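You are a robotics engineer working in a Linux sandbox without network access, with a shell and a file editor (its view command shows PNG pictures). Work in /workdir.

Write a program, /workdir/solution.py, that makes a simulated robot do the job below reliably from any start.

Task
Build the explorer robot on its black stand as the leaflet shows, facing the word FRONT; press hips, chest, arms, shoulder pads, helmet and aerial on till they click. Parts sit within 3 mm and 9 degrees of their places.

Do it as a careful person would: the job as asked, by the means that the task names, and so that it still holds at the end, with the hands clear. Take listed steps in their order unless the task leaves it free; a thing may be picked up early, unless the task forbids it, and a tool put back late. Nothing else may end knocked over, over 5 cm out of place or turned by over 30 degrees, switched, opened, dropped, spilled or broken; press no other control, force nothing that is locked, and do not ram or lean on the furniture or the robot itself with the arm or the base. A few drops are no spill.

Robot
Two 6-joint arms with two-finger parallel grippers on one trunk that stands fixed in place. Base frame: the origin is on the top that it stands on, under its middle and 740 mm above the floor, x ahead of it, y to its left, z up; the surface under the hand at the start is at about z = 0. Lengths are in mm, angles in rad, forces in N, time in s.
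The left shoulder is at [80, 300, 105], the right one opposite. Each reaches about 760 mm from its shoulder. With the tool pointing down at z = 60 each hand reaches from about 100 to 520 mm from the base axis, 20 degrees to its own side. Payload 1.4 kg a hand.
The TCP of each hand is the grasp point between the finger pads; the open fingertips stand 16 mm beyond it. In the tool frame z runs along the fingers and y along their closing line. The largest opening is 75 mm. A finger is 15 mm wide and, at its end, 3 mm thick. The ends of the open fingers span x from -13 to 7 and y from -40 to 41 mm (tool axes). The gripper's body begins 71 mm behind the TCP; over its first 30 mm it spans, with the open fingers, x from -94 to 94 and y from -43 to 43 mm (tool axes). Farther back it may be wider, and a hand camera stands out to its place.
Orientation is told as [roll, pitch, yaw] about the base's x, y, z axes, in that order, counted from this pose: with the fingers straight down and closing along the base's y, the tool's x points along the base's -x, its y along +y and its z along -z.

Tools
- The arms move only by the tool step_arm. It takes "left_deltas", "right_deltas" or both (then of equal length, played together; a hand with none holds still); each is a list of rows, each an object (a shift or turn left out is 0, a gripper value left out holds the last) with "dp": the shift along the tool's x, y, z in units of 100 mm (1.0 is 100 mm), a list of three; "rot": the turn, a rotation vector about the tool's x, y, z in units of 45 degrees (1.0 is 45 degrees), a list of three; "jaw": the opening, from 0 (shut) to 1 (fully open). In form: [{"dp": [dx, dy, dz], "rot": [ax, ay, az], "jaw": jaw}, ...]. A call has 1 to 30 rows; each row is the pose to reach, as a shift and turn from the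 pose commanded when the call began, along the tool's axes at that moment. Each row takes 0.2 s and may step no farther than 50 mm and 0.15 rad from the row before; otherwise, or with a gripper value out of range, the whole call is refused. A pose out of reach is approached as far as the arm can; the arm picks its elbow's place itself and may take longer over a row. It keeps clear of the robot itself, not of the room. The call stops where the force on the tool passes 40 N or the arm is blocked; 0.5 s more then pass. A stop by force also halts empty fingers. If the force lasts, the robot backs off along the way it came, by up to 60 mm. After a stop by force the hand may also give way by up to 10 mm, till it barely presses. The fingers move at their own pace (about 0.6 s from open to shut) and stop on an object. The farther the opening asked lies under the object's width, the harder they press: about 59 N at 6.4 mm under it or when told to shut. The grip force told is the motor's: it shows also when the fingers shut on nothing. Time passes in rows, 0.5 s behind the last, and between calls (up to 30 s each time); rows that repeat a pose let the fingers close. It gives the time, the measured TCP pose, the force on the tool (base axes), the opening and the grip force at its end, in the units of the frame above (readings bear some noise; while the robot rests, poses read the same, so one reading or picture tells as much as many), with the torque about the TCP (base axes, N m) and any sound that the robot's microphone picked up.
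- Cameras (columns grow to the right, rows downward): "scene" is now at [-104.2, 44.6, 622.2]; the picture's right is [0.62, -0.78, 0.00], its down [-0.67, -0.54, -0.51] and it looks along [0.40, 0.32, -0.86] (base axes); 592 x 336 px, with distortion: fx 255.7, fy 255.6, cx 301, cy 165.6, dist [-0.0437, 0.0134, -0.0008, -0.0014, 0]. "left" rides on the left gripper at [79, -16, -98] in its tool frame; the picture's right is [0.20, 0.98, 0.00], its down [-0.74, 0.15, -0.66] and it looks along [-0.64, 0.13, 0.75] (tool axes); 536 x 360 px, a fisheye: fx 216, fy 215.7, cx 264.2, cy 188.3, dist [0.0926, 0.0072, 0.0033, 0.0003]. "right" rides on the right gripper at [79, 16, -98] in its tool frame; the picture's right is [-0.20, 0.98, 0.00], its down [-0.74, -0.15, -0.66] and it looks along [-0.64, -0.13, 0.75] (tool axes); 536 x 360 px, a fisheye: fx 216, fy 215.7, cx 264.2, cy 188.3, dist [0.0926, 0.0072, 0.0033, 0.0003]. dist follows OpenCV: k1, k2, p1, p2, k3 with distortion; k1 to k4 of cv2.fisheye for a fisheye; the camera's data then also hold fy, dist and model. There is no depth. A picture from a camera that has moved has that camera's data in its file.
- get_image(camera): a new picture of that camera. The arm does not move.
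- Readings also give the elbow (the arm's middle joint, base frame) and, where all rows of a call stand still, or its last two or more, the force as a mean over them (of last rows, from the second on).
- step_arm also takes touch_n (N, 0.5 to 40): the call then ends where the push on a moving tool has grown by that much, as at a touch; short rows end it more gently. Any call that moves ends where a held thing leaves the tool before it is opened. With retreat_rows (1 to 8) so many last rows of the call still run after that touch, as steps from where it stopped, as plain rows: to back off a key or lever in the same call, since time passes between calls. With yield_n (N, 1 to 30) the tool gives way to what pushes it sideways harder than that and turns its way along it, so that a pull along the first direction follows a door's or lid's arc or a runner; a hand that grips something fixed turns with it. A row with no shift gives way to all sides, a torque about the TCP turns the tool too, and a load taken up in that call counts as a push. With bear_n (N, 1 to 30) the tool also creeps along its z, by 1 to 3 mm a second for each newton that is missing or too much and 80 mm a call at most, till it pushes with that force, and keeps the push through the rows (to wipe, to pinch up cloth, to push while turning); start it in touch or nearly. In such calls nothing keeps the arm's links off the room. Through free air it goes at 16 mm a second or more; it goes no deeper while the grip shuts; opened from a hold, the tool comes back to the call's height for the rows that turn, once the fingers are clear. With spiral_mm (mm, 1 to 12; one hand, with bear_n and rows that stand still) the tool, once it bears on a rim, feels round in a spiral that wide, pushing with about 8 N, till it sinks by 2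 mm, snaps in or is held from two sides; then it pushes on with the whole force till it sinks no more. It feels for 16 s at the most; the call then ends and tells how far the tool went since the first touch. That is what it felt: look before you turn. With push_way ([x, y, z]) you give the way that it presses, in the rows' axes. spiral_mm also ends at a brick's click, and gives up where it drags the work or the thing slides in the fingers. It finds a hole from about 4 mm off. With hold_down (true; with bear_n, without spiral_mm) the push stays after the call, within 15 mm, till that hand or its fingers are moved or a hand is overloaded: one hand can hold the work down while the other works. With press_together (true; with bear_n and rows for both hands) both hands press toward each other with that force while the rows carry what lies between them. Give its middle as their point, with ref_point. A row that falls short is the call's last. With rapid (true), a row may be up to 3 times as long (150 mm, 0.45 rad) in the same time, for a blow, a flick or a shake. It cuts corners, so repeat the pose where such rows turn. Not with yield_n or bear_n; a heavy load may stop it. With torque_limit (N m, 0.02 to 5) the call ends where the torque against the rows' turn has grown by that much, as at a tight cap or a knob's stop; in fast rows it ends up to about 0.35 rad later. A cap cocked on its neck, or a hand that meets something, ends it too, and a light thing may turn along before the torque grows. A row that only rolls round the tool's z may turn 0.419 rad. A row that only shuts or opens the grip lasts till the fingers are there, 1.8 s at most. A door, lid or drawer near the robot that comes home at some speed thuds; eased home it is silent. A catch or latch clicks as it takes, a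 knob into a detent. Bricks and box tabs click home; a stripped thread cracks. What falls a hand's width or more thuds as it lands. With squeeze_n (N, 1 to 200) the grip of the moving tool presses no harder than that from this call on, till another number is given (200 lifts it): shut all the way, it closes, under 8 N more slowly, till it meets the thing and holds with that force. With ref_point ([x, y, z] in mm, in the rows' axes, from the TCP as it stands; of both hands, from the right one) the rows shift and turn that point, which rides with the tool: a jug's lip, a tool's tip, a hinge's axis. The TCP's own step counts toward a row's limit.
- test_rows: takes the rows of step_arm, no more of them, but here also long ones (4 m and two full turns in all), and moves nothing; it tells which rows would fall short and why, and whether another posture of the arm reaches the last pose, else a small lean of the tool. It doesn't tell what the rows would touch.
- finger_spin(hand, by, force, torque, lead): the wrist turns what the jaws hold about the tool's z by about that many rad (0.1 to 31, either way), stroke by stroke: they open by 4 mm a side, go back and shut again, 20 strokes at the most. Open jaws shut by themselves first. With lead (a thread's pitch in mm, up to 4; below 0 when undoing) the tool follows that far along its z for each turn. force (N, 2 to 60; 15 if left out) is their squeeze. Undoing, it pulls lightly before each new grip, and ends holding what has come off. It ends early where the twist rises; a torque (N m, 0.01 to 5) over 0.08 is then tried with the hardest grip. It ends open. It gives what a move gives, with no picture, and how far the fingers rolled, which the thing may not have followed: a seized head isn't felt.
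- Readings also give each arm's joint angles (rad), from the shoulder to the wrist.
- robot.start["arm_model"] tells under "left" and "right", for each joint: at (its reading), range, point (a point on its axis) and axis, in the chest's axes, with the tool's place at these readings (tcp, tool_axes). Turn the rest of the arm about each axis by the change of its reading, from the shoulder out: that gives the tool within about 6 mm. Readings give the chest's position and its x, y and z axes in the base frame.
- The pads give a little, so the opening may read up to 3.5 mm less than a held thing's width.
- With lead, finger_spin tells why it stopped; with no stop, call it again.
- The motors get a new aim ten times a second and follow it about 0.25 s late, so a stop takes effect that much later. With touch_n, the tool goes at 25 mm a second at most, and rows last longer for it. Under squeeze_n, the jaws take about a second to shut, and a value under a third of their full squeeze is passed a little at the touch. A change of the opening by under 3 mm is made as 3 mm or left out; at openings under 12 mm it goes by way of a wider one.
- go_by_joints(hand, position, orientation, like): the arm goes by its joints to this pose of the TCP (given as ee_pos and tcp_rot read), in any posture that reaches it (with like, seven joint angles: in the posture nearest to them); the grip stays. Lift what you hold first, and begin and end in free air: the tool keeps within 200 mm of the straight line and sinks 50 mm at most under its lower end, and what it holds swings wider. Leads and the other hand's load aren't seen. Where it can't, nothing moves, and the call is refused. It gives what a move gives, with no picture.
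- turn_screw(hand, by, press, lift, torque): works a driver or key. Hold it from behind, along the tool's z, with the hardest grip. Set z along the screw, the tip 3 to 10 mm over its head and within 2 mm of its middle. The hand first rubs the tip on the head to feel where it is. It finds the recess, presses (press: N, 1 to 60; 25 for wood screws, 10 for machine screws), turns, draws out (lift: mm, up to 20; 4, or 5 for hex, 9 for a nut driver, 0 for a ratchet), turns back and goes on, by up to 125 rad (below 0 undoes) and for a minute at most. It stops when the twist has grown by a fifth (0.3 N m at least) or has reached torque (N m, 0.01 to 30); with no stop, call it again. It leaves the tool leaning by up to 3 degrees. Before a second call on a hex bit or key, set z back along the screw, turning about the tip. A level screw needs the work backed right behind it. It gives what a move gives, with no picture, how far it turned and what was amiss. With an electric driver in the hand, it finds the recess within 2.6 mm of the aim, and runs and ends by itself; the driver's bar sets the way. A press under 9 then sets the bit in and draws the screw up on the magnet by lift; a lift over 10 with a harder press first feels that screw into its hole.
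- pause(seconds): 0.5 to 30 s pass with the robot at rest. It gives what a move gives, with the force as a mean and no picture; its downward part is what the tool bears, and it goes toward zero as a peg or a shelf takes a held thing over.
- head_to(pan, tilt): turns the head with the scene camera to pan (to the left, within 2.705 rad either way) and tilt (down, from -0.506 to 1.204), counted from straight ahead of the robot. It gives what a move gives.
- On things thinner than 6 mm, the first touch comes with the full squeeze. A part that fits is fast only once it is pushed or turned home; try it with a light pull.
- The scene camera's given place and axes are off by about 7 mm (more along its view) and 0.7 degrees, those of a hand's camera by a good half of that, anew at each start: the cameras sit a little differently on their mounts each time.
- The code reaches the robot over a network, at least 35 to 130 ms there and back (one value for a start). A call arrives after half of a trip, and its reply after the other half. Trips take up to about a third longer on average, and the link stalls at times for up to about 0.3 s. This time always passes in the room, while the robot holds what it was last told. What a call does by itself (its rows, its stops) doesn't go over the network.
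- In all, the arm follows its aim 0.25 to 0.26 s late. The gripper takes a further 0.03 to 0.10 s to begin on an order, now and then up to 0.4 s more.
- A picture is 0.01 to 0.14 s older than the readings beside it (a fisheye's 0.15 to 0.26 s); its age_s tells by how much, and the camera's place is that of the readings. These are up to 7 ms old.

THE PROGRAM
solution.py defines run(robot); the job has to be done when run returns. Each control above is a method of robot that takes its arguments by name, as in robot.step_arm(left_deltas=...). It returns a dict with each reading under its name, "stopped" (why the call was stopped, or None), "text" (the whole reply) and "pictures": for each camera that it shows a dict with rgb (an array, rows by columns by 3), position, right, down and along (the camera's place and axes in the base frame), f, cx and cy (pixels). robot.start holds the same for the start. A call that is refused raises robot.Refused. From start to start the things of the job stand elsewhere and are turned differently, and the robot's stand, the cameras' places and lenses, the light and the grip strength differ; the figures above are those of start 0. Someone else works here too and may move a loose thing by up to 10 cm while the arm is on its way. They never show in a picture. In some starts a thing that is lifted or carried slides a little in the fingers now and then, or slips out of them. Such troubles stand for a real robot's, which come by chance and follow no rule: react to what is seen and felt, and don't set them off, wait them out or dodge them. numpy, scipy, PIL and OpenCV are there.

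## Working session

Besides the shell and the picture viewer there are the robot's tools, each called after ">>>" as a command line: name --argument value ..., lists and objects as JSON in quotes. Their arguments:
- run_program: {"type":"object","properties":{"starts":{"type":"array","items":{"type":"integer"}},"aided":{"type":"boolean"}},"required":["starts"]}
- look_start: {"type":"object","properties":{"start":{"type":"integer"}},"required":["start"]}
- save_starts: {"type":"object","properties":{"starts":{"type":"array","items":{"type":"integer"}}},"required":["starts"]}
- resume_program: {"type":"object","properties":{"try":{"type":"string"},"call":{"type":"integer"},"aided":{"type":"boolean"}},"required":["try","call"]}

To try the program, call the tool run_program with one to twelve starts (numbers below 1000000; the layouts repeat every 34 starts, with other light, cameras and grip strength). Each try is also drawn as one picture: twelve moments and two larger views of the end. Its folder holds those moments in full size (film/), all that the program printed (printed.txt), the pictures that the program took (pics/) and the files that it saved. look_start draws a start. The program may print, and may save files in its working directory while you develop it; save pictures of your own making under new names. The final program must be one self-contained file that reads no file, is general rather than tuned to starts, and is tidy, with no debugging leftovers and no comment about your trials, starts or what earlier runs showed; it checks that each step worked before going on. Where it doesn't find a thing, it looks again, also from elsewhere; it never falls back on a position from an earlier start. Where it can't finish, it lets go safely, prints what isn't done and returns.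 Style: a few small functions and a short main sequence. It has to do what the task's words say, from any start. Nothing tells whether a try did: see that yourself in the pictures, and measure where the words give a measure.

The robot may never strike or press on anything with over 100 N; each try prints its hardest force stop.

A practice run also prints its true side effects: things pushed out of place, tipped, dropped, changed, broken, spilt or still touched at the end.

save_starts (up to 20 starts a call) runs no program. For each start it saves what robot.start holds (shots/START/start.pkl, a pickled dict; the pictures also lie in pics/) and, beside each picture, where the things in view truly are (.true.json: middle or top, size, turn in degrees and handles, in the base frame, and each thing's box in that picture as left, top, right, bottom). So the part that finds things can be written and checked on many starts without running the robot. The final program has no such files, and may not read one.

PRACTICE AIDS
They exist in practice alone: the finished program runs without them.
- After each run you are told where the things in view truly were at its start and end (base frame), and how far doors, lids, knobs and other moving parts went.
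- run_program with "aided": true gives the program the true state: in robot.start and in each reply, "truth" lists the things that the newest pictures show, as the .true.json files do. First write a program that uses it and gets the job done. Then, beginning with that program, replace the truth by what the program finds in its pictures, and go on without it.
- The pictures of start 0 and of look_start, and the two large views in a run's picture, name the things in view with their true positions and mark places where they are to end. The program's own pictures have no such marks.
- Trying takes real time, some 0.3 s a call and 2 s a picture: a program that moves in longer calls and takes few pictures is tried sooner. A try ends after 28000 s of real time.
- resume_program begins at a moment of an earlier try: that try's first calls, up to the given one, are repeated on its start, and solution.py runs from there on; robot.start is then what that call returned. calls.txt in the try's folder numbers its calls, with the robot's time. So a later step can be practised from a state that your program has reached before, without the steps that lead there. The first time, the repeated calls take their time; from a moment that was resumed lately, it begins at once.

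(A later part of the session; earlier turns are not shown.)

```bash
cd /workdir; ls; wc -l *.py; cat kin.py cam.py
```

```text
__pycache__
arm.py
base.py
calib.py
cam.py
dev.py
ffit.py
fit.py
g6.pkl
kin.py
kin0.py
lg.py
look.py
m_aerial.pkl
m_backpack.pkl
m_boot.pkl
m_chest.pkl
m_finger.pkl
m_flag.pkl
m_helmet.pkl
m_hip.pkl
m_lantern.pkl
m_larm.pkl
m_pad.pkl
m_rack.pkl
m_rarm.pkl
m_shin.pkl
m_stand.pkl
m_tank.pkl
m_thigh.pkl
m_waist.pkl
mfit.py
mods.py
mont.py
parts.py
pics
plan.py
posed_006_start1.pkl
posed_012_start0.pkl
posed_012_start2.pkl
runs
shapes.py
shots
solution.py
start0
t1.py
t2.py
t3.py
t4.py
t5.py
t6.py
t7.py
t8.py
t9.py
util.py
v
  147 arm.py
   23 base.py
   91 calib.py
  112 cam.py
   54 dev.py
   47 ffit.py
  113 fit.py
   60 kin.py
   17 kin0.py
    9 lg.py
   40 look.py
   67 mfit.py
   51 mods.py
    7 mont.py
   70 parts.py
  112 plan.py
   92 shapes.py
   32 solution.py
   14 t1.py
   37 t2.py
   20 t3.py
   23 t4.py
   23 t5.py
   26 t6.py
    9 t7.py
   14 t8.py
   22 t9.py
   15 util.py
 1347 total
import numpy as np
from scipy.spatial.transform import Rotation as Rot
DOWN = np.diag([-1.0, 1.0, -1.0])
SIDE = {"left": 1.0, "right": -1.0}
LIMITS = np.array([[-2.583, 3.019], [-1.536, 2.059], [0.035, 3.054], [-1.536, 1.536], [0.035, 3.107], [-2.059, 2.059]])
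def rx(a):
    c, s = np.cos(a), np.sin(a)
    return np.array([[1, 0, 0], [0, c, -s], [0, s, c]])
def ry(a):
    c, s = np.cos(a), np.sin(a)
    return np.array([[c, 0, s], [0, 1, 0], [-s, 0, c]])
def rz(a):
    c, s = np.cos(a), np.sin(a)
    return np.array([[c, -s, 0], [s, c, 0], [0, 0, 1]])
def pose(R=np.eye(3), p=(0, 0, 0)):
    T = np.eye(4); T[:3, :3] = R; T[:3, 3] = p
    return T
def inv(T):
    return pose(T[:3, :3].T, -T[:3, :3].T @ T[:3, 3])
def rotvec(R): return Rot.from_matrix(R[:3,:3]).as_rotvec()
def chain(q, hand='left'):
    s = SIDE[hand]
    base = np.array([60.0, 300 * s, 105]); A = rz(-s * q[0])
    sh = base + A @ [20, 0, 0]
    el = sh + A @ ry(q[1]) @ [0, 0, 264]
    wr = el + A @ ry(q[1] + q[2] - np.pi / 2) @ [245, 0, 60]
    B = A @ ry(q[1] + q[2] + q[3] - np.pi)
    w2 = wr + B @ [0, 0, -74]
    C = B @ rx(s * (q[4] - np.pi / 2)) @ rz(s * q[5])
    T = pose(C @ DOWN, w2 + C @ [-44, 0, -166.25])
    pts = np.array([base, sh, el, wr, w2, w2])
    axes = np.array([[0, 0, -s], A[:, 1], A[:, 1], A[:, 1], s * B[:, 0], s * C[:, 2]])
    return T, pts, axes
def fk(q, hand='left'): return chain(q, hand)[0]
def jac(q, hand='left'):
    T, pts, axes = chain(q, hand)
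    return np.vstack([np.cross(axes, T[:3, 3] - pts).T, axes.T])
def ik(T, hand='left'):
    s = SIDE[hand]
    C = T[:3, :3] @ DOWN
    w2 = T[:3, 3] - C @ [-44, 0, -166.25] - [60.0, 300 * s, 105]
    yaw = np.arctan2(w2[1], w2[0])
    M = rz(-yaw) @ C
    phi = np.arctan2(M[0, 2], M[2, 2]); e = np.arcsin(np.clip(-M[1, 2], -1, 1)); f = np.arctan2(M[1, 0], M[1, 1])
    wr = rz(-yaw) @ w2 - ry(phi) @ [0, 0, -74] - [20, 0, 0]
    d = np.hypot(wr[0], wr[2]); L = np.hypot(245, 60)
    c = (d * d - 264 ** 2 - L * L) / (2 * 264 * L)
    if abs(c) > 1: return None
    bend = np.arccos(c)
    q2 = np.arctan2(wr[0], wr[2]) - np.arctan2(L * np.sin(bend), 264 + L * np.cos(bend))
    q3 = bend + np.arctan2(60, 245)
    return np.array([-s * yaw, q2, q3, phi + np.pi - q2 - q3, s * e + np.pi / 2, s * f])
def margin(q):
    return -1 if q is None else min((q - LIMITS[:, 0]).min(), (LIMITS[:, 1] - q).min())
def tool(yaw, pitch, roll=0):
    return rz(np.radians(yaw)) @ ry(-np.radians(pitch)) @ rx(np.radians(roll)) @ DOWN
def readpose(r, hand='left'):
    return pose(Rot.from_euler('xyz', r[hand + '_tcp_rot']).as_matrix() @ DOWN, r[hand + '_ee_pos'])
def readq(r, hand='left'):
    return np.delete(r[hand + '_joint angles'], 2)
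import numpy as np, cv2, copy
from kin import *
GRID = 20.0
class Picture:
    def __init__(self, data):
        self.rgb = data["rgb"].astype(np.float32)
        self.focal = np.array([data["f"], data["fy"]]); self.centre = np.array([data["cx"], data["cy"]])
        self.dist = np.array(data["dist"], float); self.fisheye = data["model"] == "fisheye"
        axes = np.array([data["right"], data["down"], data["along"]], float).T
        u, _, vt = np.linalg.svd(axes)
        self.told = pose(u @ vt, data["position"]); self.pose = self.told.copy()
    paints = own = None; blockers = ()
    def shows(self, uv, rim=3):
        return ((uv > rim) & (uv < np.array(self.rgb.shape[1::-1]) - 1 - rim)).all(-1)
    def pixels(self, v):
        k = self.dist
        if self.fisheye:
            r = np.hypot(v[..., 0], v[..., 1]) + 1e-9
            a = np.arctan2(r, v[..., 2]); a2 = a * a
            n = v[..., :2] * (a * (1 + a2 * (k[0] + a2 * (k[1] + a2 * (k[2] + a2 * k[3])))) / r)[..., None]
        else:
            z = np.maximum(v[..., 2], 1e-3)
            x, y = v[..., 0] / z, v[..., 1] / z; r2 = np.minimum(x * x + y * y, 4)
            g = 1 + r2 * (k[0] + r2 * (k[1] + r2 * k[4]))
            n = np.stack([x * g + 2 * k[2] * x * y + k[3] * (r2 + 2 * x * x), y * g + k[2] * (r2 + 2 * y * y) + 2 * k[3] * x * y], -1)
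        return n * self.focal + self.centre
    def project(self, P, T=None):
        T = self.pose if T is None else T
        return self.pixels((P - T[:3, 3]) @ T[:3, :3])
    def rays(self, uv):
        n = (np.asarray(uv, float) - self.centre) / self.focal; k = self.dist
        if self.fisheye:
            d = np.hypot(n[..., 0], n[..., 1]) + 1e-9; a = np.minimum(d, 1.5)
            for _ in range(5):
                a2 = a * a
                a = a - (a * (1 + a2 * (k[0] + a2 * (k[1] + a2 * (k[2] + a2 * k[3])))) - d) / (1 + a2 * (3 * k[0] + a2 * (5 * k[1] + a2 * (7 * k[2] + 9 * a2 * k[3]))))
            return np.concatenate([n * (np.sin(a) / d)[..., None], np.cos(a)[..., None]], -1)
        v = np.concatenate([n, np.ones(n.shape[:-1] + (1,))], -1)
        for _ in range(8):
            v[..., :2] += (np.asarray(uv) - self.pixels(v)) / self.focal
        return v / np.linalg.norm(v, axis=-1, keepdims=True)
    def on_level(self, uv, z=0.0):
        d = self.rays(uv) @ self.pose[:3, :3].T
        return self.pose[:3, 3] + d * ((z - self.pose[2, 3]) / np.minimum(d[..., 2:], -1e-6))
def sample(im, uv):
    sh = uv.shape[:-1]
    m = np.ascontiguousarray(uv.reshape(-1, 1, 2) if len(sh) != 2 else uv, np.float32)
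    return cv2.remap(im, m, None, cv2.INTER_LINEAR, borderMode=cv2.BORDER_REPLICATE).reshape(sh + im.shape[2:])
def matmask(pic):
    L = np.log(cv2.GaussianBlur(pic.rgb, (0, 0), 1.2) + 6)
    gr, bg = L[..., 1] - L[..., 0], L[..., 2] - L[..., 1]
    return ((gr > 0.16) & (bg > -0.45) & (bg < 0.03)).astype(np.uint8)
def ridges(pic):
    """unit rays of points on the grid lines and normals of planes through line and camera"""
    mask = cv2.erode(matmask(pic), np.ones((5, 5), np.uint8))
    g = np.log(cv2.GaussianBlur(pic.rgb @ np.float32([.3, .4, .3]), (0, 0), 1.1) + 6)
    d = lambda im, x, y: cv2.Sobel(im, cv2.CV_32F, x, y, ksize=3) / (8 if x + y == 1 else 4)
    gx, gy, xx, yy, xy = d(g, 1, 0), d(g, 0, 1), d(g, 2, 0), d(g, 0, 2), d(g, 1, 1)
    a, b = (cv2.GaussianBlur(t, (0, 0), 0.7) for t in ((xx - yy) / 2, xy))
    lam = (xx + yy) / 2 - np.hypot(a, b)
    y, x = np.nonzero((mask > 0) & (lam < -0.004) & (np.hypot(a, b) > -0.3 * lam))
    w = -lam * (lam < 0) * mask
    a2, b2 = (cv2.GaussianBlur(t * w, (0, 0), 2.0)[y, x] for t in (a, b))
    ang = 0.5 * np.arctan2(-b2, -a2); n = np.stack([np.cos(ang), np.sin(ang)], 1)
    t = -(gx[y, x] * n[:, 0] + gy[y, x] * n[:, 1]) / lam[y, x]
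    ok = np.abs(t) < 0.55
    uv = (np.stack([x, y], 1) + n * t[:, None])[ok]; n = n[ok]
    r = pic.rays(uv); m = np.cross(r, pic.rays(uv + n[:, ::-1] * [1, -1]))
    return r, m / np.linalg.norm(m, axis=1, keepdims=True), -lam[y, x][ok], uv
def turn(w): return Rot.from_rotvec(w).as_matrix()
def level(R, r, m, w):
    for s in (0.2, 0.12, 0.08, 0.05, 0.05, 0.04, 0.04):
        M = m @ R.T; ax = (np.abs(M[:, 1]) < np.abs(M[:, 0])).astype(int)
        e = M[np.arange(len(M)), ax]; J = np.cross(M, np.eye(3)[ax])
        W = w / (1 + (e / s) ** 2) ** 2 * ((r @ R[2]) < -0.15)
        R = turn(-np.linalg.solve(J.T * W @ J + 1e-3 * np.eye(3), J.T * W @ e)) @ R
    return R
def gridterms(T, r, m):
    D = r @ T[:3, :3].T; M = m @ T[:3, :3].T; i = np.arange(len(r))
    ax = (np.abs(M[:, 0]) < np.abs(M[:, 1])).astype(int)   # coordinate that is constant along the line
    h = T[2, 3]; s = -h / np.minimum(D[:, 2], -1e-3)
    off = D[i, ax] * s; c = T[ax, 3] + off
    e = (c + GRID / 2) % GRID - GRID / 2
    N = np.eye(3)[ax] * h + np.outer(off, [0, 0, 1]); rho = np.hypot(h, off); N /= rho[:, None]
    k = 216 / s
    res = e * h / rho * k; gap = GRID * h / rho * k
    J = np.hstack([N * k[:, None], np.cross(D, N) * 216])
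    ok = (D[:, 2] < -0.1) & (gap > 5) & (np.abs(M[i, 1 - ax]) < 0.2)
    return res, J, gap, ok, c, ax
def shifted(T, d): return pose(turn(d[3:]) @ T[:3, :3], T[:3, 3] + d[:3])
def gridfit(T, r, m, w, scales=(3, 2, 2, 1.2, 1.2, 0.7, 0.7, 0.5, 0.5)):
    for s in scales:
        res, J, gap, ok, c, ax = gridterms(T, r, m)
        W = w * ok * (gap > 4 * s) / (1 + (res / s) ** 2) ** 2
        H = J.T * W @ J
        T = shifted(T, -np.linalg.solve(H + np.diag([.1] * 3 + [3000] * 3), J.T * W @ res))
    res, J, gap, ok, c, ax = gridterms(T, r, m)
    return T, H, float((w * ok * (np.abs(res) < 0.7)).sum()), float((w*ok).sum())
def gridpose(pic, T, wide=True):
    r, m, w, uv = ridges(pic); w = np.minimum(w / 0.015, 1)
    if len(r) < 100: return None
    R = level(T[:3, :3], r, m, w); best = None
    for tilt in ([0,0,0],[.015,0,0],[-.015,0,0],[0,.015,0],[0,-.015,0]):
        T1 = pose(turn(tilt)@R, T[:3, 3]); res, J, gap, ok, c, ax = gridterms(T1, r, m)
        ok &= gap > 9
        hs = np.arange(-25, 25.1, 1.0) + T[2, 3]; off = (c - T[ax, 3]) / T[2, 3]
        Z = np.array([np.exp(2j * np.pi / GRID * (T[a, 3] + np.outer(hs, off[ok & (ax == a)]))) @ w[ok & (ax == a)] for a in (0, 1)])
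        k = np.abs(Z).sum(0).argmax()
        T1[:3, 3] = [*(T[:2, 3] - np.angle(Z[:, k]) * GRID / 2 / np.pi), hs[k]]
        out = gridfit(T1, r, m, w)
        if best is None or out[2] > best[2]: best = out
    return best
```

```bash
cd /workdir; cat calib.py shapes.py fit.py
```

```text
from cam import *

class Calibration:
    """Where an arm's tool and camera truly are, learnt from the mat's grid.

    Unknowns, six of each: joint offsets, joint play, give under gravity, place of the trunk, camera mount."""
    SPREAD = np.array([.035] * 6 + [.003, .001, .001, .002, .001, .001] + [1e-5, .006, .004, .006, .008, 1e-5]
                      + [15, 15, 3, .005, .008, 1e-5] + [4] * 3 + [.005] * 3)

    def __init__(self, hand, mount):
        self.hand, self.mount0 = hand, mount
        self.x = np.zeros(30); self.x[[13, 15, 16, 22]] = .006, .005, .01, -.017; self.cov = np.diag(self.SPREAD ** 2)
        self.prior = np.diag(self.SPREAD ** -2.0); self.pull = self.prior @ self.x
        self.seen = []

    def terms(self, q, push):
        T, points, axes = chain(q, self.hand)
        lever = np.cross((T @ [-40, 0, -110, 1])[:3] - points, [0, 0, -1])
        load = np.einsum("ij,ij->i", lever, axes) / [1, 300, 300, 100, 100, 100]
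        return np.hstack([np.eye(6), np.diag(np.tanh(push / .004)), np.diag(load)])

    def trunk(self):
        return shifted(np.eye(4), self.x[18:24])

    def mount(self):
        return shifted(self.mount0, self.x[24:])

    def tool(self, q, push=np.zeros(6)):
        return self.trunk() @ fk(q + self.terms(q, push) @ self.x[:18], self.hand)

    def joints(self, T, push=np.zeros(6)):
        q = ik(inv(self.trunk()) @ T, self.hand)
        return None if q is None else q - self.terms(q, push) @ self.x[:18]

    def camera(self, q, B):
        T, points, axes = chain(q + B @ self.x[:18], self.hand)
        C = T @ self.mount()
        J = np.zeros((6, 30))
        J[:, :18] = np.vstack([np.cross(axes, C[:3, 3] - points).T, axes.T]) @ B
        J[:, 18:24] = np.eye(6); J[:3, 21:24] = np.cross(np.eye(3), C[:3, 3]).T
        J[:3, 24:27] = J[3:, 27:] = T[:3, :3]
        return self.trunk() @ C, J

    def pin_mount(self, mount):
        """Takes in where the camera sees the point between the fingers."""
        A = np.zeros((3, 30)); A[:, 24:27] = np.eye(3); A[:, 27:] = np.cross(self.mount0[:3, 3], np.eye(3)).T
        self.prior += A.T @ A / .15 ** 2; self.pull += A.T @ A[:, 24:] @ difference(mount, self.mount0) / .15 ** 2
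        self.solve()

    def learn(self, q, push, C, cov):
        self.seen = self.seen[-79:] + [(q, self.terms(q, push), C, np.linalg.inv(cov + NOISE))]
        self.solve()

    def solve(self):
        for _ in range(2):
            H, g = self.prior.copy(), self.pull - self.prior @ self.x
            for q, B, C, W in self.seen:
                model, J = self.camera(q, B)
                e = difference(C, model)
                W = W / (1 + e @ W @ e / 25)
                H += J.T @ W @ J; g += J.T @ W @ e
            self.cov = np.linalg.inv(H); self.x = self.x + self.cov @ g

NOISE = np.diag(np.array([.6] * 3 + [.003] * 3) ** 2)
def difference(A, B):
    return np.r_[A[:3, 3] - B[:3, 3], rotvec(A[:3, :3] @ B[:3, :3].T)]

def locate(pic, cal, q, push, mat):
    """sets pic.pose; returns info"""
    C, J = cal.camera(q, cal.terms(q, push)); S = J @ cal.cov @ J.T + NOISE
    pic.pose = C
    out = gridpose(pic, inv(mat) @ C)
    if out is None or out[2] < 150 or out[2] < 0.55 * out[3]: return None
    T, H, good, total = out
    A = np.kron(np.eye(2), mat[:3, :3]); cov = A @ np.linalg.inv(H + np.diag([.01] * 3 + [100] * 3)) @ A.T * 4
    W = np.linalg.inv(S + cov)
    opts = [mat @ pose(p=[i * GRID, j * GRID, 0]) @ T for i in (-1, 0, 1) for j in (-1, 0, 1)]
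    d = [difference(o, C) @ W @ difference(o, C) for o in opts]
    k = int(np.argmin(d)); e = difference(opts[k], C)
    if d[k] > 150 or (cal.seen and sorted(d)[1] - d[k] < 15): return ('far', d[k], e)
    pic.pose = opts[k]; cal.learn(q, push, opts[k], cov)
    return (good, total, d[k], sorted(d)[1], e)

def find_mat(pic, C):
    """A frame on the mat's grid, fixed so that the camera of this picture stands where it is thought to."""
    r, m, w, uv = ridges(pic)
    lines = np.cross(m @ C[:3, :3].T, [0, 0, 1])
    frame = pose(rz(np.angle(np.minimum(w, .015) @ np.exp(4j * np.arctan2(lines[:, 1], lines[:, 0]))) / 4), (0, 0, .3))
    guess = inv(frame) @ C
    T = gridpose(pic, guess)[0]
    return frame @ pose(p=[*(guess - T)[:2, 3], 0])
from calib import *
from scipy.spatial import ConvexHull

PAINTS = ["white", "grey", "black", "purple", "orange", "blue", "yellow", "green", "mat", "wood", "hole", "any"]
HOLE, ANY = PAINTS.index("hole"), PAINTS.index("any")

def ring(z, wx, wy, c=0.0, x=0.0, y=0.0):
    """Corners of a level rectangle, cut off by c."""
    a, b = wx / 2, wy / 2
    return [(x + i * u, y + j * v, z) for u, v in ([(a - c, b), (a, b - c)] if c else [(a, b)]) for i in (-1, 1) for j in (-1, 1)]

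def disc(z, d, x=0.0, y=0.0):
    return [(x + d / 2 * np.cos(a), y + d / 2 * np.sin(a), z) for a in np.arange(16) * np.pi / 8]

def block(z0, z1, *size, **at):
    return ring(z0, *size, **at) + ring(z1, *size, **at)

def rod(z0, z1, d, **at):
    return disc(z0, d, **at) + disc(z1, d, **at)

def peg(z0, z1, w, tip, **at):
    return block(z0, z1 - tip, w, w, **at) + ring(z1, w - 2 * tip * .6, w - 2 * tip * .6, **at)

class Shape:
    """A union of painted convex solids."""

    def __init__(self, *solids):
        self.solids = solids
        self.points = np.vstack([p for _, p in solids]).astype(float)
        planes, first, paint, edges, start = [], [], [], [], 0
        for name, points in solids:
            hull = ConvexHull(points)
            alike = (np.abs(hull.equations[:, None] - hull.equations) < [.02, .02, .02, .3]).all(-1)
            faces, face = np.unique(alike.argmax(1), return_inverse=True)
            for i, corners in enumerate(hull.simplices):
                for k, j in enumerate(hull.neighbors[i]):
                    if face[i] < face[j]:
                        edges.append([*np.delete(corners, k) + start, face[i] + len(planes), face[j] + len(planes)])
            first.append(len(planes)); planes += list(hull.equations[faces]); paint += [PAINTS.index(name)] * len(faces)
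            start += len(points)
        self.planes, self.first, self.paint, self.edges = map(np.array, (planes, first, paint, edges))
        self.solid = np.searchsorted(self.first, np.arange(len(planes)), "right") - 1
        self.low, self.high = self.points.min(0), self.points.max(0)
        ends = self.points[self.edges[:, :2]]
        dots = np.vstack([np.linspace(a, b, int(np.linalg.norm(b - a) / 7) + 2) for a, b in ends])
        self.dots = dots[np.unique(np.rint(dots / 3), axis=0, return_index=True)[1]]
        self.middle, self.radius = (self.low + self.high) / 2, np.linalg.norm(self.high - self.low) / 2

    def cast(self, T, origin, rays):
        """Distance along each ray to the shape standing at T (inf for a miss), and the face that it meets."""
        o, r = (origin - T[:3, 3]) @ T[:3, :3], rays @ T[:3, :3]
        reach, face = np.full(len(r), np.inf), np.zeros(len(r), int)
        v = self.middle - o
        near = np.nonzero(v @ v - np.maximum(r @ v, 0) ** 2 < self.radius ** 2)[0]
        if len(near):
            slope = (r[near] @ self.planes[:, :3].T).astype(np.float32) + np.float32(1e-9)
            t = -(self.planes[:, :3] @ o + self.planes[:, 3]).astype(np.float32) / slope
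            enter = np.where(slope < 0, t, -np.inf)
            a = np.maximum.reduceat(enter, self.first, 1)
            a[(a > np.minimum.reduceat(np.where(slope > 0, t, np.inf), self.first, 1)) | (a < 0)] = np.inf
            reach[near] = a.min(1)
            face[near] = np.where(self.solid == a.argmin(1)[:, None], enter, -np.inf).argmax(1)
        return reach, face

    def gap(self, T, points):
        """How far points lie outside the shape (at least); below zero inside."""
        local = (points - T[:3, 3]) @ T[:3, :3]
        return np.maximum.reduceat(local @ self.planes[:, :3].T + self.planes[:, 3], self.first, -1).min(-1)

def apply(T, points):
    return points @ T[:3, :3].T + T[:3, 3]

def unit(v):
    return v / np.linalg.norm(v, axis=-1, keepdims=True)

FINGER = [(14.7, -3.8, 6.3, .1, 2.6), (8.7, -11, 6.1, .3, 3.8), (-6.3, -23.3, 6, .6, 5.9), (-23.3, -33.7, 8.6, .5, 9.1),
          (-46.3, -51, 9.4, 1.1, 17.4), (-63, -56, 11, 1, 24)]

from functools import lru_cache

def finger_solids(width, count):
    cuts = [[[(x, s * (width / 2 + gap + t), z) for x in (a, b) for t in (0, thick)] for z, a, b, gap, thick in FINGER] for s in (-1, 1)]
    return [("any", c[k] + c[k + 1]) for c in cuts for k in range(count)]

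@lru_cache(100)
def gripper(width):
    """The fingers at an opening, and the body behind them, in the tool frame."""
    return Shape(*finger_solids(width, 5), ("any", block(-100, -63, 106, max(86, width + 50), x=-41)))

LENS = pose(np.array([[.203, -.738, -.643], [.979, .153, .133], [0, -.657, .754]]), (79, -16, -98))
WRIST = Shape(("any", apply(LENS, np.array(block(-24, 3, 24, 24)))), ("any", block(-135, -100, 76, 30, x=34, y=-16)),
              ("any", rod(-200, -100, 72, x=-44)))
from shapes import *

class Outline:
    """Points on the edges of a shape that a picture can show, each with the paints expected on its two sides."""

    def __init__(self, shape, T, pic, others=(), spacing=3.0):
        eye = pic.pose[:3, 3]; self.pic = pic; shape = pic.own or shape
        facing = shape.planes @ (inv(T) @ pic.pose[:, 3]) > 0
        a, b, f, g = shape.edges.T
        sharp = np.einsum("ij,ij->i", shape.planes[f, :3], shape.planes[g, :3]) < .9
        a, b, f, g = shape.edges[(facing[f] != facing[g]) | (facing[f] & sharp)].T
        corners = pic.project(apply(T, shape.points))
        count = np.minimum(np.linalg.norm(corners[a] - corners[b], axis=1) / spacing + .65, 60).astype(int)
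        part = (np.arange(count.sum()) - np.repeat(np.cumsum(count) - count, count) + .5) / np.repeat(count, count)
        a, b, f = (np.repeat(v, count) for v in (a, b, f))
        P = apply(T, shape.points[a] + (shape.points[b] - shape.points[a]) * part[:, None])
        along = unit(shape.points[b] - shape.points[a]) @ T[:3, :3].T
        ray, far = unit(P - eye), np.linalg.norm(P - eye, axis=1)
        side = unit(np.cross(ray, along) + 1e-9)
        rays = unit(np.vstack([ray - side * .002, ray + side * .002]))
        reach, face = shape.cast(T, eye, rays)
        paint, own = np.where(reach < np.inf, shape.paint[face], ANY), reach < np.inf
        for other, U in [*others, *pic.blockers]:
            d, k = other.cast(U, eye, rays)
            paint, own, reach = np.where(d < reach, other.paint[k], paint), own & (reach <= d), np.minimum(d, reach)
        reach, face, paint, own = (v.reshape(2, -1) for v in (reach, face, paint, own))
        mine = own & (shape.solid[face] == shape.solid[f])
        seen = mine.any(0) & (mine | (reach > far * .985)).all(0)
        flush = own.all(0) & (paint[0] == paint[1]) & ((shape.planes[face[0], :3] * shape.planes[face[1], :3]).sum(1) > .9)
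        uv = pic.project(P)
        keep = seen & ~flush & pic.shows(uv)
        self.points, self.uv, self.paint, self.source = P[keep], uv[keep], paint[:, keep], (a[keep], b[keep], part[keep])
        step = pic.project(P + along * .1)[keep] - self.uv
        across = pic.project(P + side * .1)[keep] - self.uv
        self.normal = unit(step[:, ::-1] * [1, -1] + 1e-12)
        gain = (across * self.normal).sum(1) * 10
        self.normal *= np.sign(gain)[:, None]
        self.slope = side[keep] * np.abs(gain)[:, None]
        self.weight = np.where(self.paint[0] == self.paint[1], .3, 1.0)

    def motion(self, pivot):
        """Pixels that each edge point moves across its edge for a shift, and a turn about pivot, of the shape."""
        return np.hstack([self.slope, np.cross(self.points - pivot, self.slope)])

    def profile(self, reach):
        """How well the picture shows each edge at half-pixel steps across it."""
        n = int(2 * reach); s = np.arange(-n - 5, n + 6) / 2
        uv = self.uv[:, None] + self.normal[:, None] * s[:, None]
        along = self.normal[:, None, ::-1] * [1, -1]
        c = sum(sample(self.pic.rgb, uv + k * along) for k in (-1, 0, 1)) / 3
        cut = lambda v, k: v[:, 5 + k:v.shape[1] - 5 + k]
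        level = np.sqrt(cut(c, 0).sum(-1) + 30) * .8
        fine, wide = (np.linalg.norm(cut(c, k) - cut(c, -k), axis=-1) / level for k in (2, 5))
        peak = cut(np.pad(fine, ((0, 0), (5, 5)), "edge"), -2) + cut(np.pad(fine, ((0, 0), (5, 5)), "edge"), 2)
        strong = np.minimum(fine, wide) * np.clip(2 * fine / (peak + 1e-3), 0, 1.5) ** 2
        score = strong / (strong + 1.5)
        if self.pic.paints is not None:
            x, y = (np.clip(np.rint(uv[..., k]).astype(int), 0, self.pic.rgb.shape[1 - k] - 1) for k in (0, 1))
            for k, way in ((0, -4), (1, 4)):
                mine, facing = self.paint[k], self.paint[1 - k]
                like = cut(self.pic.paints[y, x, np.where(mine == ANY, facing, mine)[:, None]], way)
                score *= np.where((mine == ANY)[:, None], 1 - .5 * like, .15 + .85 * like)
        return score, fine

    def misses(self, reach):
        """Pixels from each edge point to the edge that the picture shows, and how far that can be trusted."""
        score, fine = self.profile(reach + .5)
        s = (np.arange(fine.shape[1]) - fine.shape[1] // 2) / 2
        l, m, r = fine[:, :-2], fine[:, 1:-1], fine[:, 2:]
        value = score[:, 1:-1] * (m >= l) * (m > r)
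        i, k = np.arange(len(m)), (value / (1 + (s[1:-1] / reach) ** 2)).argmax(1)
        l, m, r = l[i, k], m[i, k], r[i, k]
        return s[1:-1][k] + np.clip((r - l) / (2 * m - l - r + 1e-6), -1, 1) / 4, value[i, k] * self.weight

def moved(T, d, pivot):
    return pose(p=pivot + d[:3]) @ pose(turn(d[3:])) @ pose(p=-pivot) @ T

def search(shape, T, pics, axes, spans, others=(), pivot=None, steps=7):
    """The best pose on a lattice about T; axes are the six-vectors of shift and turn along which it spans."""
    pivot = apply(T, shape.middle) if pivot is None else pivot
    lattice = np.stack(np.meshgrid(*[np.linspace(-s, s, 2 * steps + 1) for s in spans]), -1).reshape(-1, len(spans)) @ axes
    total = np.zeros(len(lattice))
    for pic in pics:
        line = Outline(shape, T, pic, others, 4.0)
        if len(line.uv):
            offset = np.rint(2 * line.motion(pivot) @ lattice.T).astype(int)
            n = min(np.abs(offset).max() + 1, 120)
            score = line.profile(n / 2)[0]
            width = int(n / steps / 2) * 2 + 1
            score = cv2.blur(cv2.dilate(score, np.ones((1, width), np.uint8)), (width, 1))
            total += line.weight @ np.take_along_axis(score, np.clip(offset, -n, n) + n, 1)
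    return moved(T, lattice[total.argmax()], pivot)

def refine(shape, T, pics, info, others=(), anchor=None, reaches=(3, 2, 1.5, 1.5)):
    """Fits the edges; info (6 by 6) ties the pose to anchor. Gives the pose, the share of edges found and their number."""
    anchor = T if anchor is None else anchor
    for reach in reaches:
        pivot = T[:3, 3]; J, e, w, full = [np.zeros((0, 6))], [[]], [[]], [[]]
        for pic in pics:
            line = Outline(shape, T, pic, others)
            if len(line.uv):
                miss, trust = line.misses(reach)
                J.append(line.motion(pivot)); e.append(miss); w.append(trust); full.append(line.weight)
        J, e, w, full = (np.concatenate(v) for v in (J, e, w, full))
        d, off = np.zeros(6), difference(anchor, T)
        for scale in (reach / 2, reach / 3, reach / 3):
            W = w / (1 + ((e - J @ d) / scale) ** 2) ** 2
            d = np.linalg.solve(J.T * W @ J + info, J.T * W @ e + info @ off)
        T = moved(T, d, pivot)
    return T, float(W.sum() / (full.sum() + 3)), float(full.sum())

LEVEL = np.eye(6)[[0, 1, 5]]
STANDING = np.diag([1e-2, 1e-2, 1e4, 1e7, 1e7, 3.0])
```

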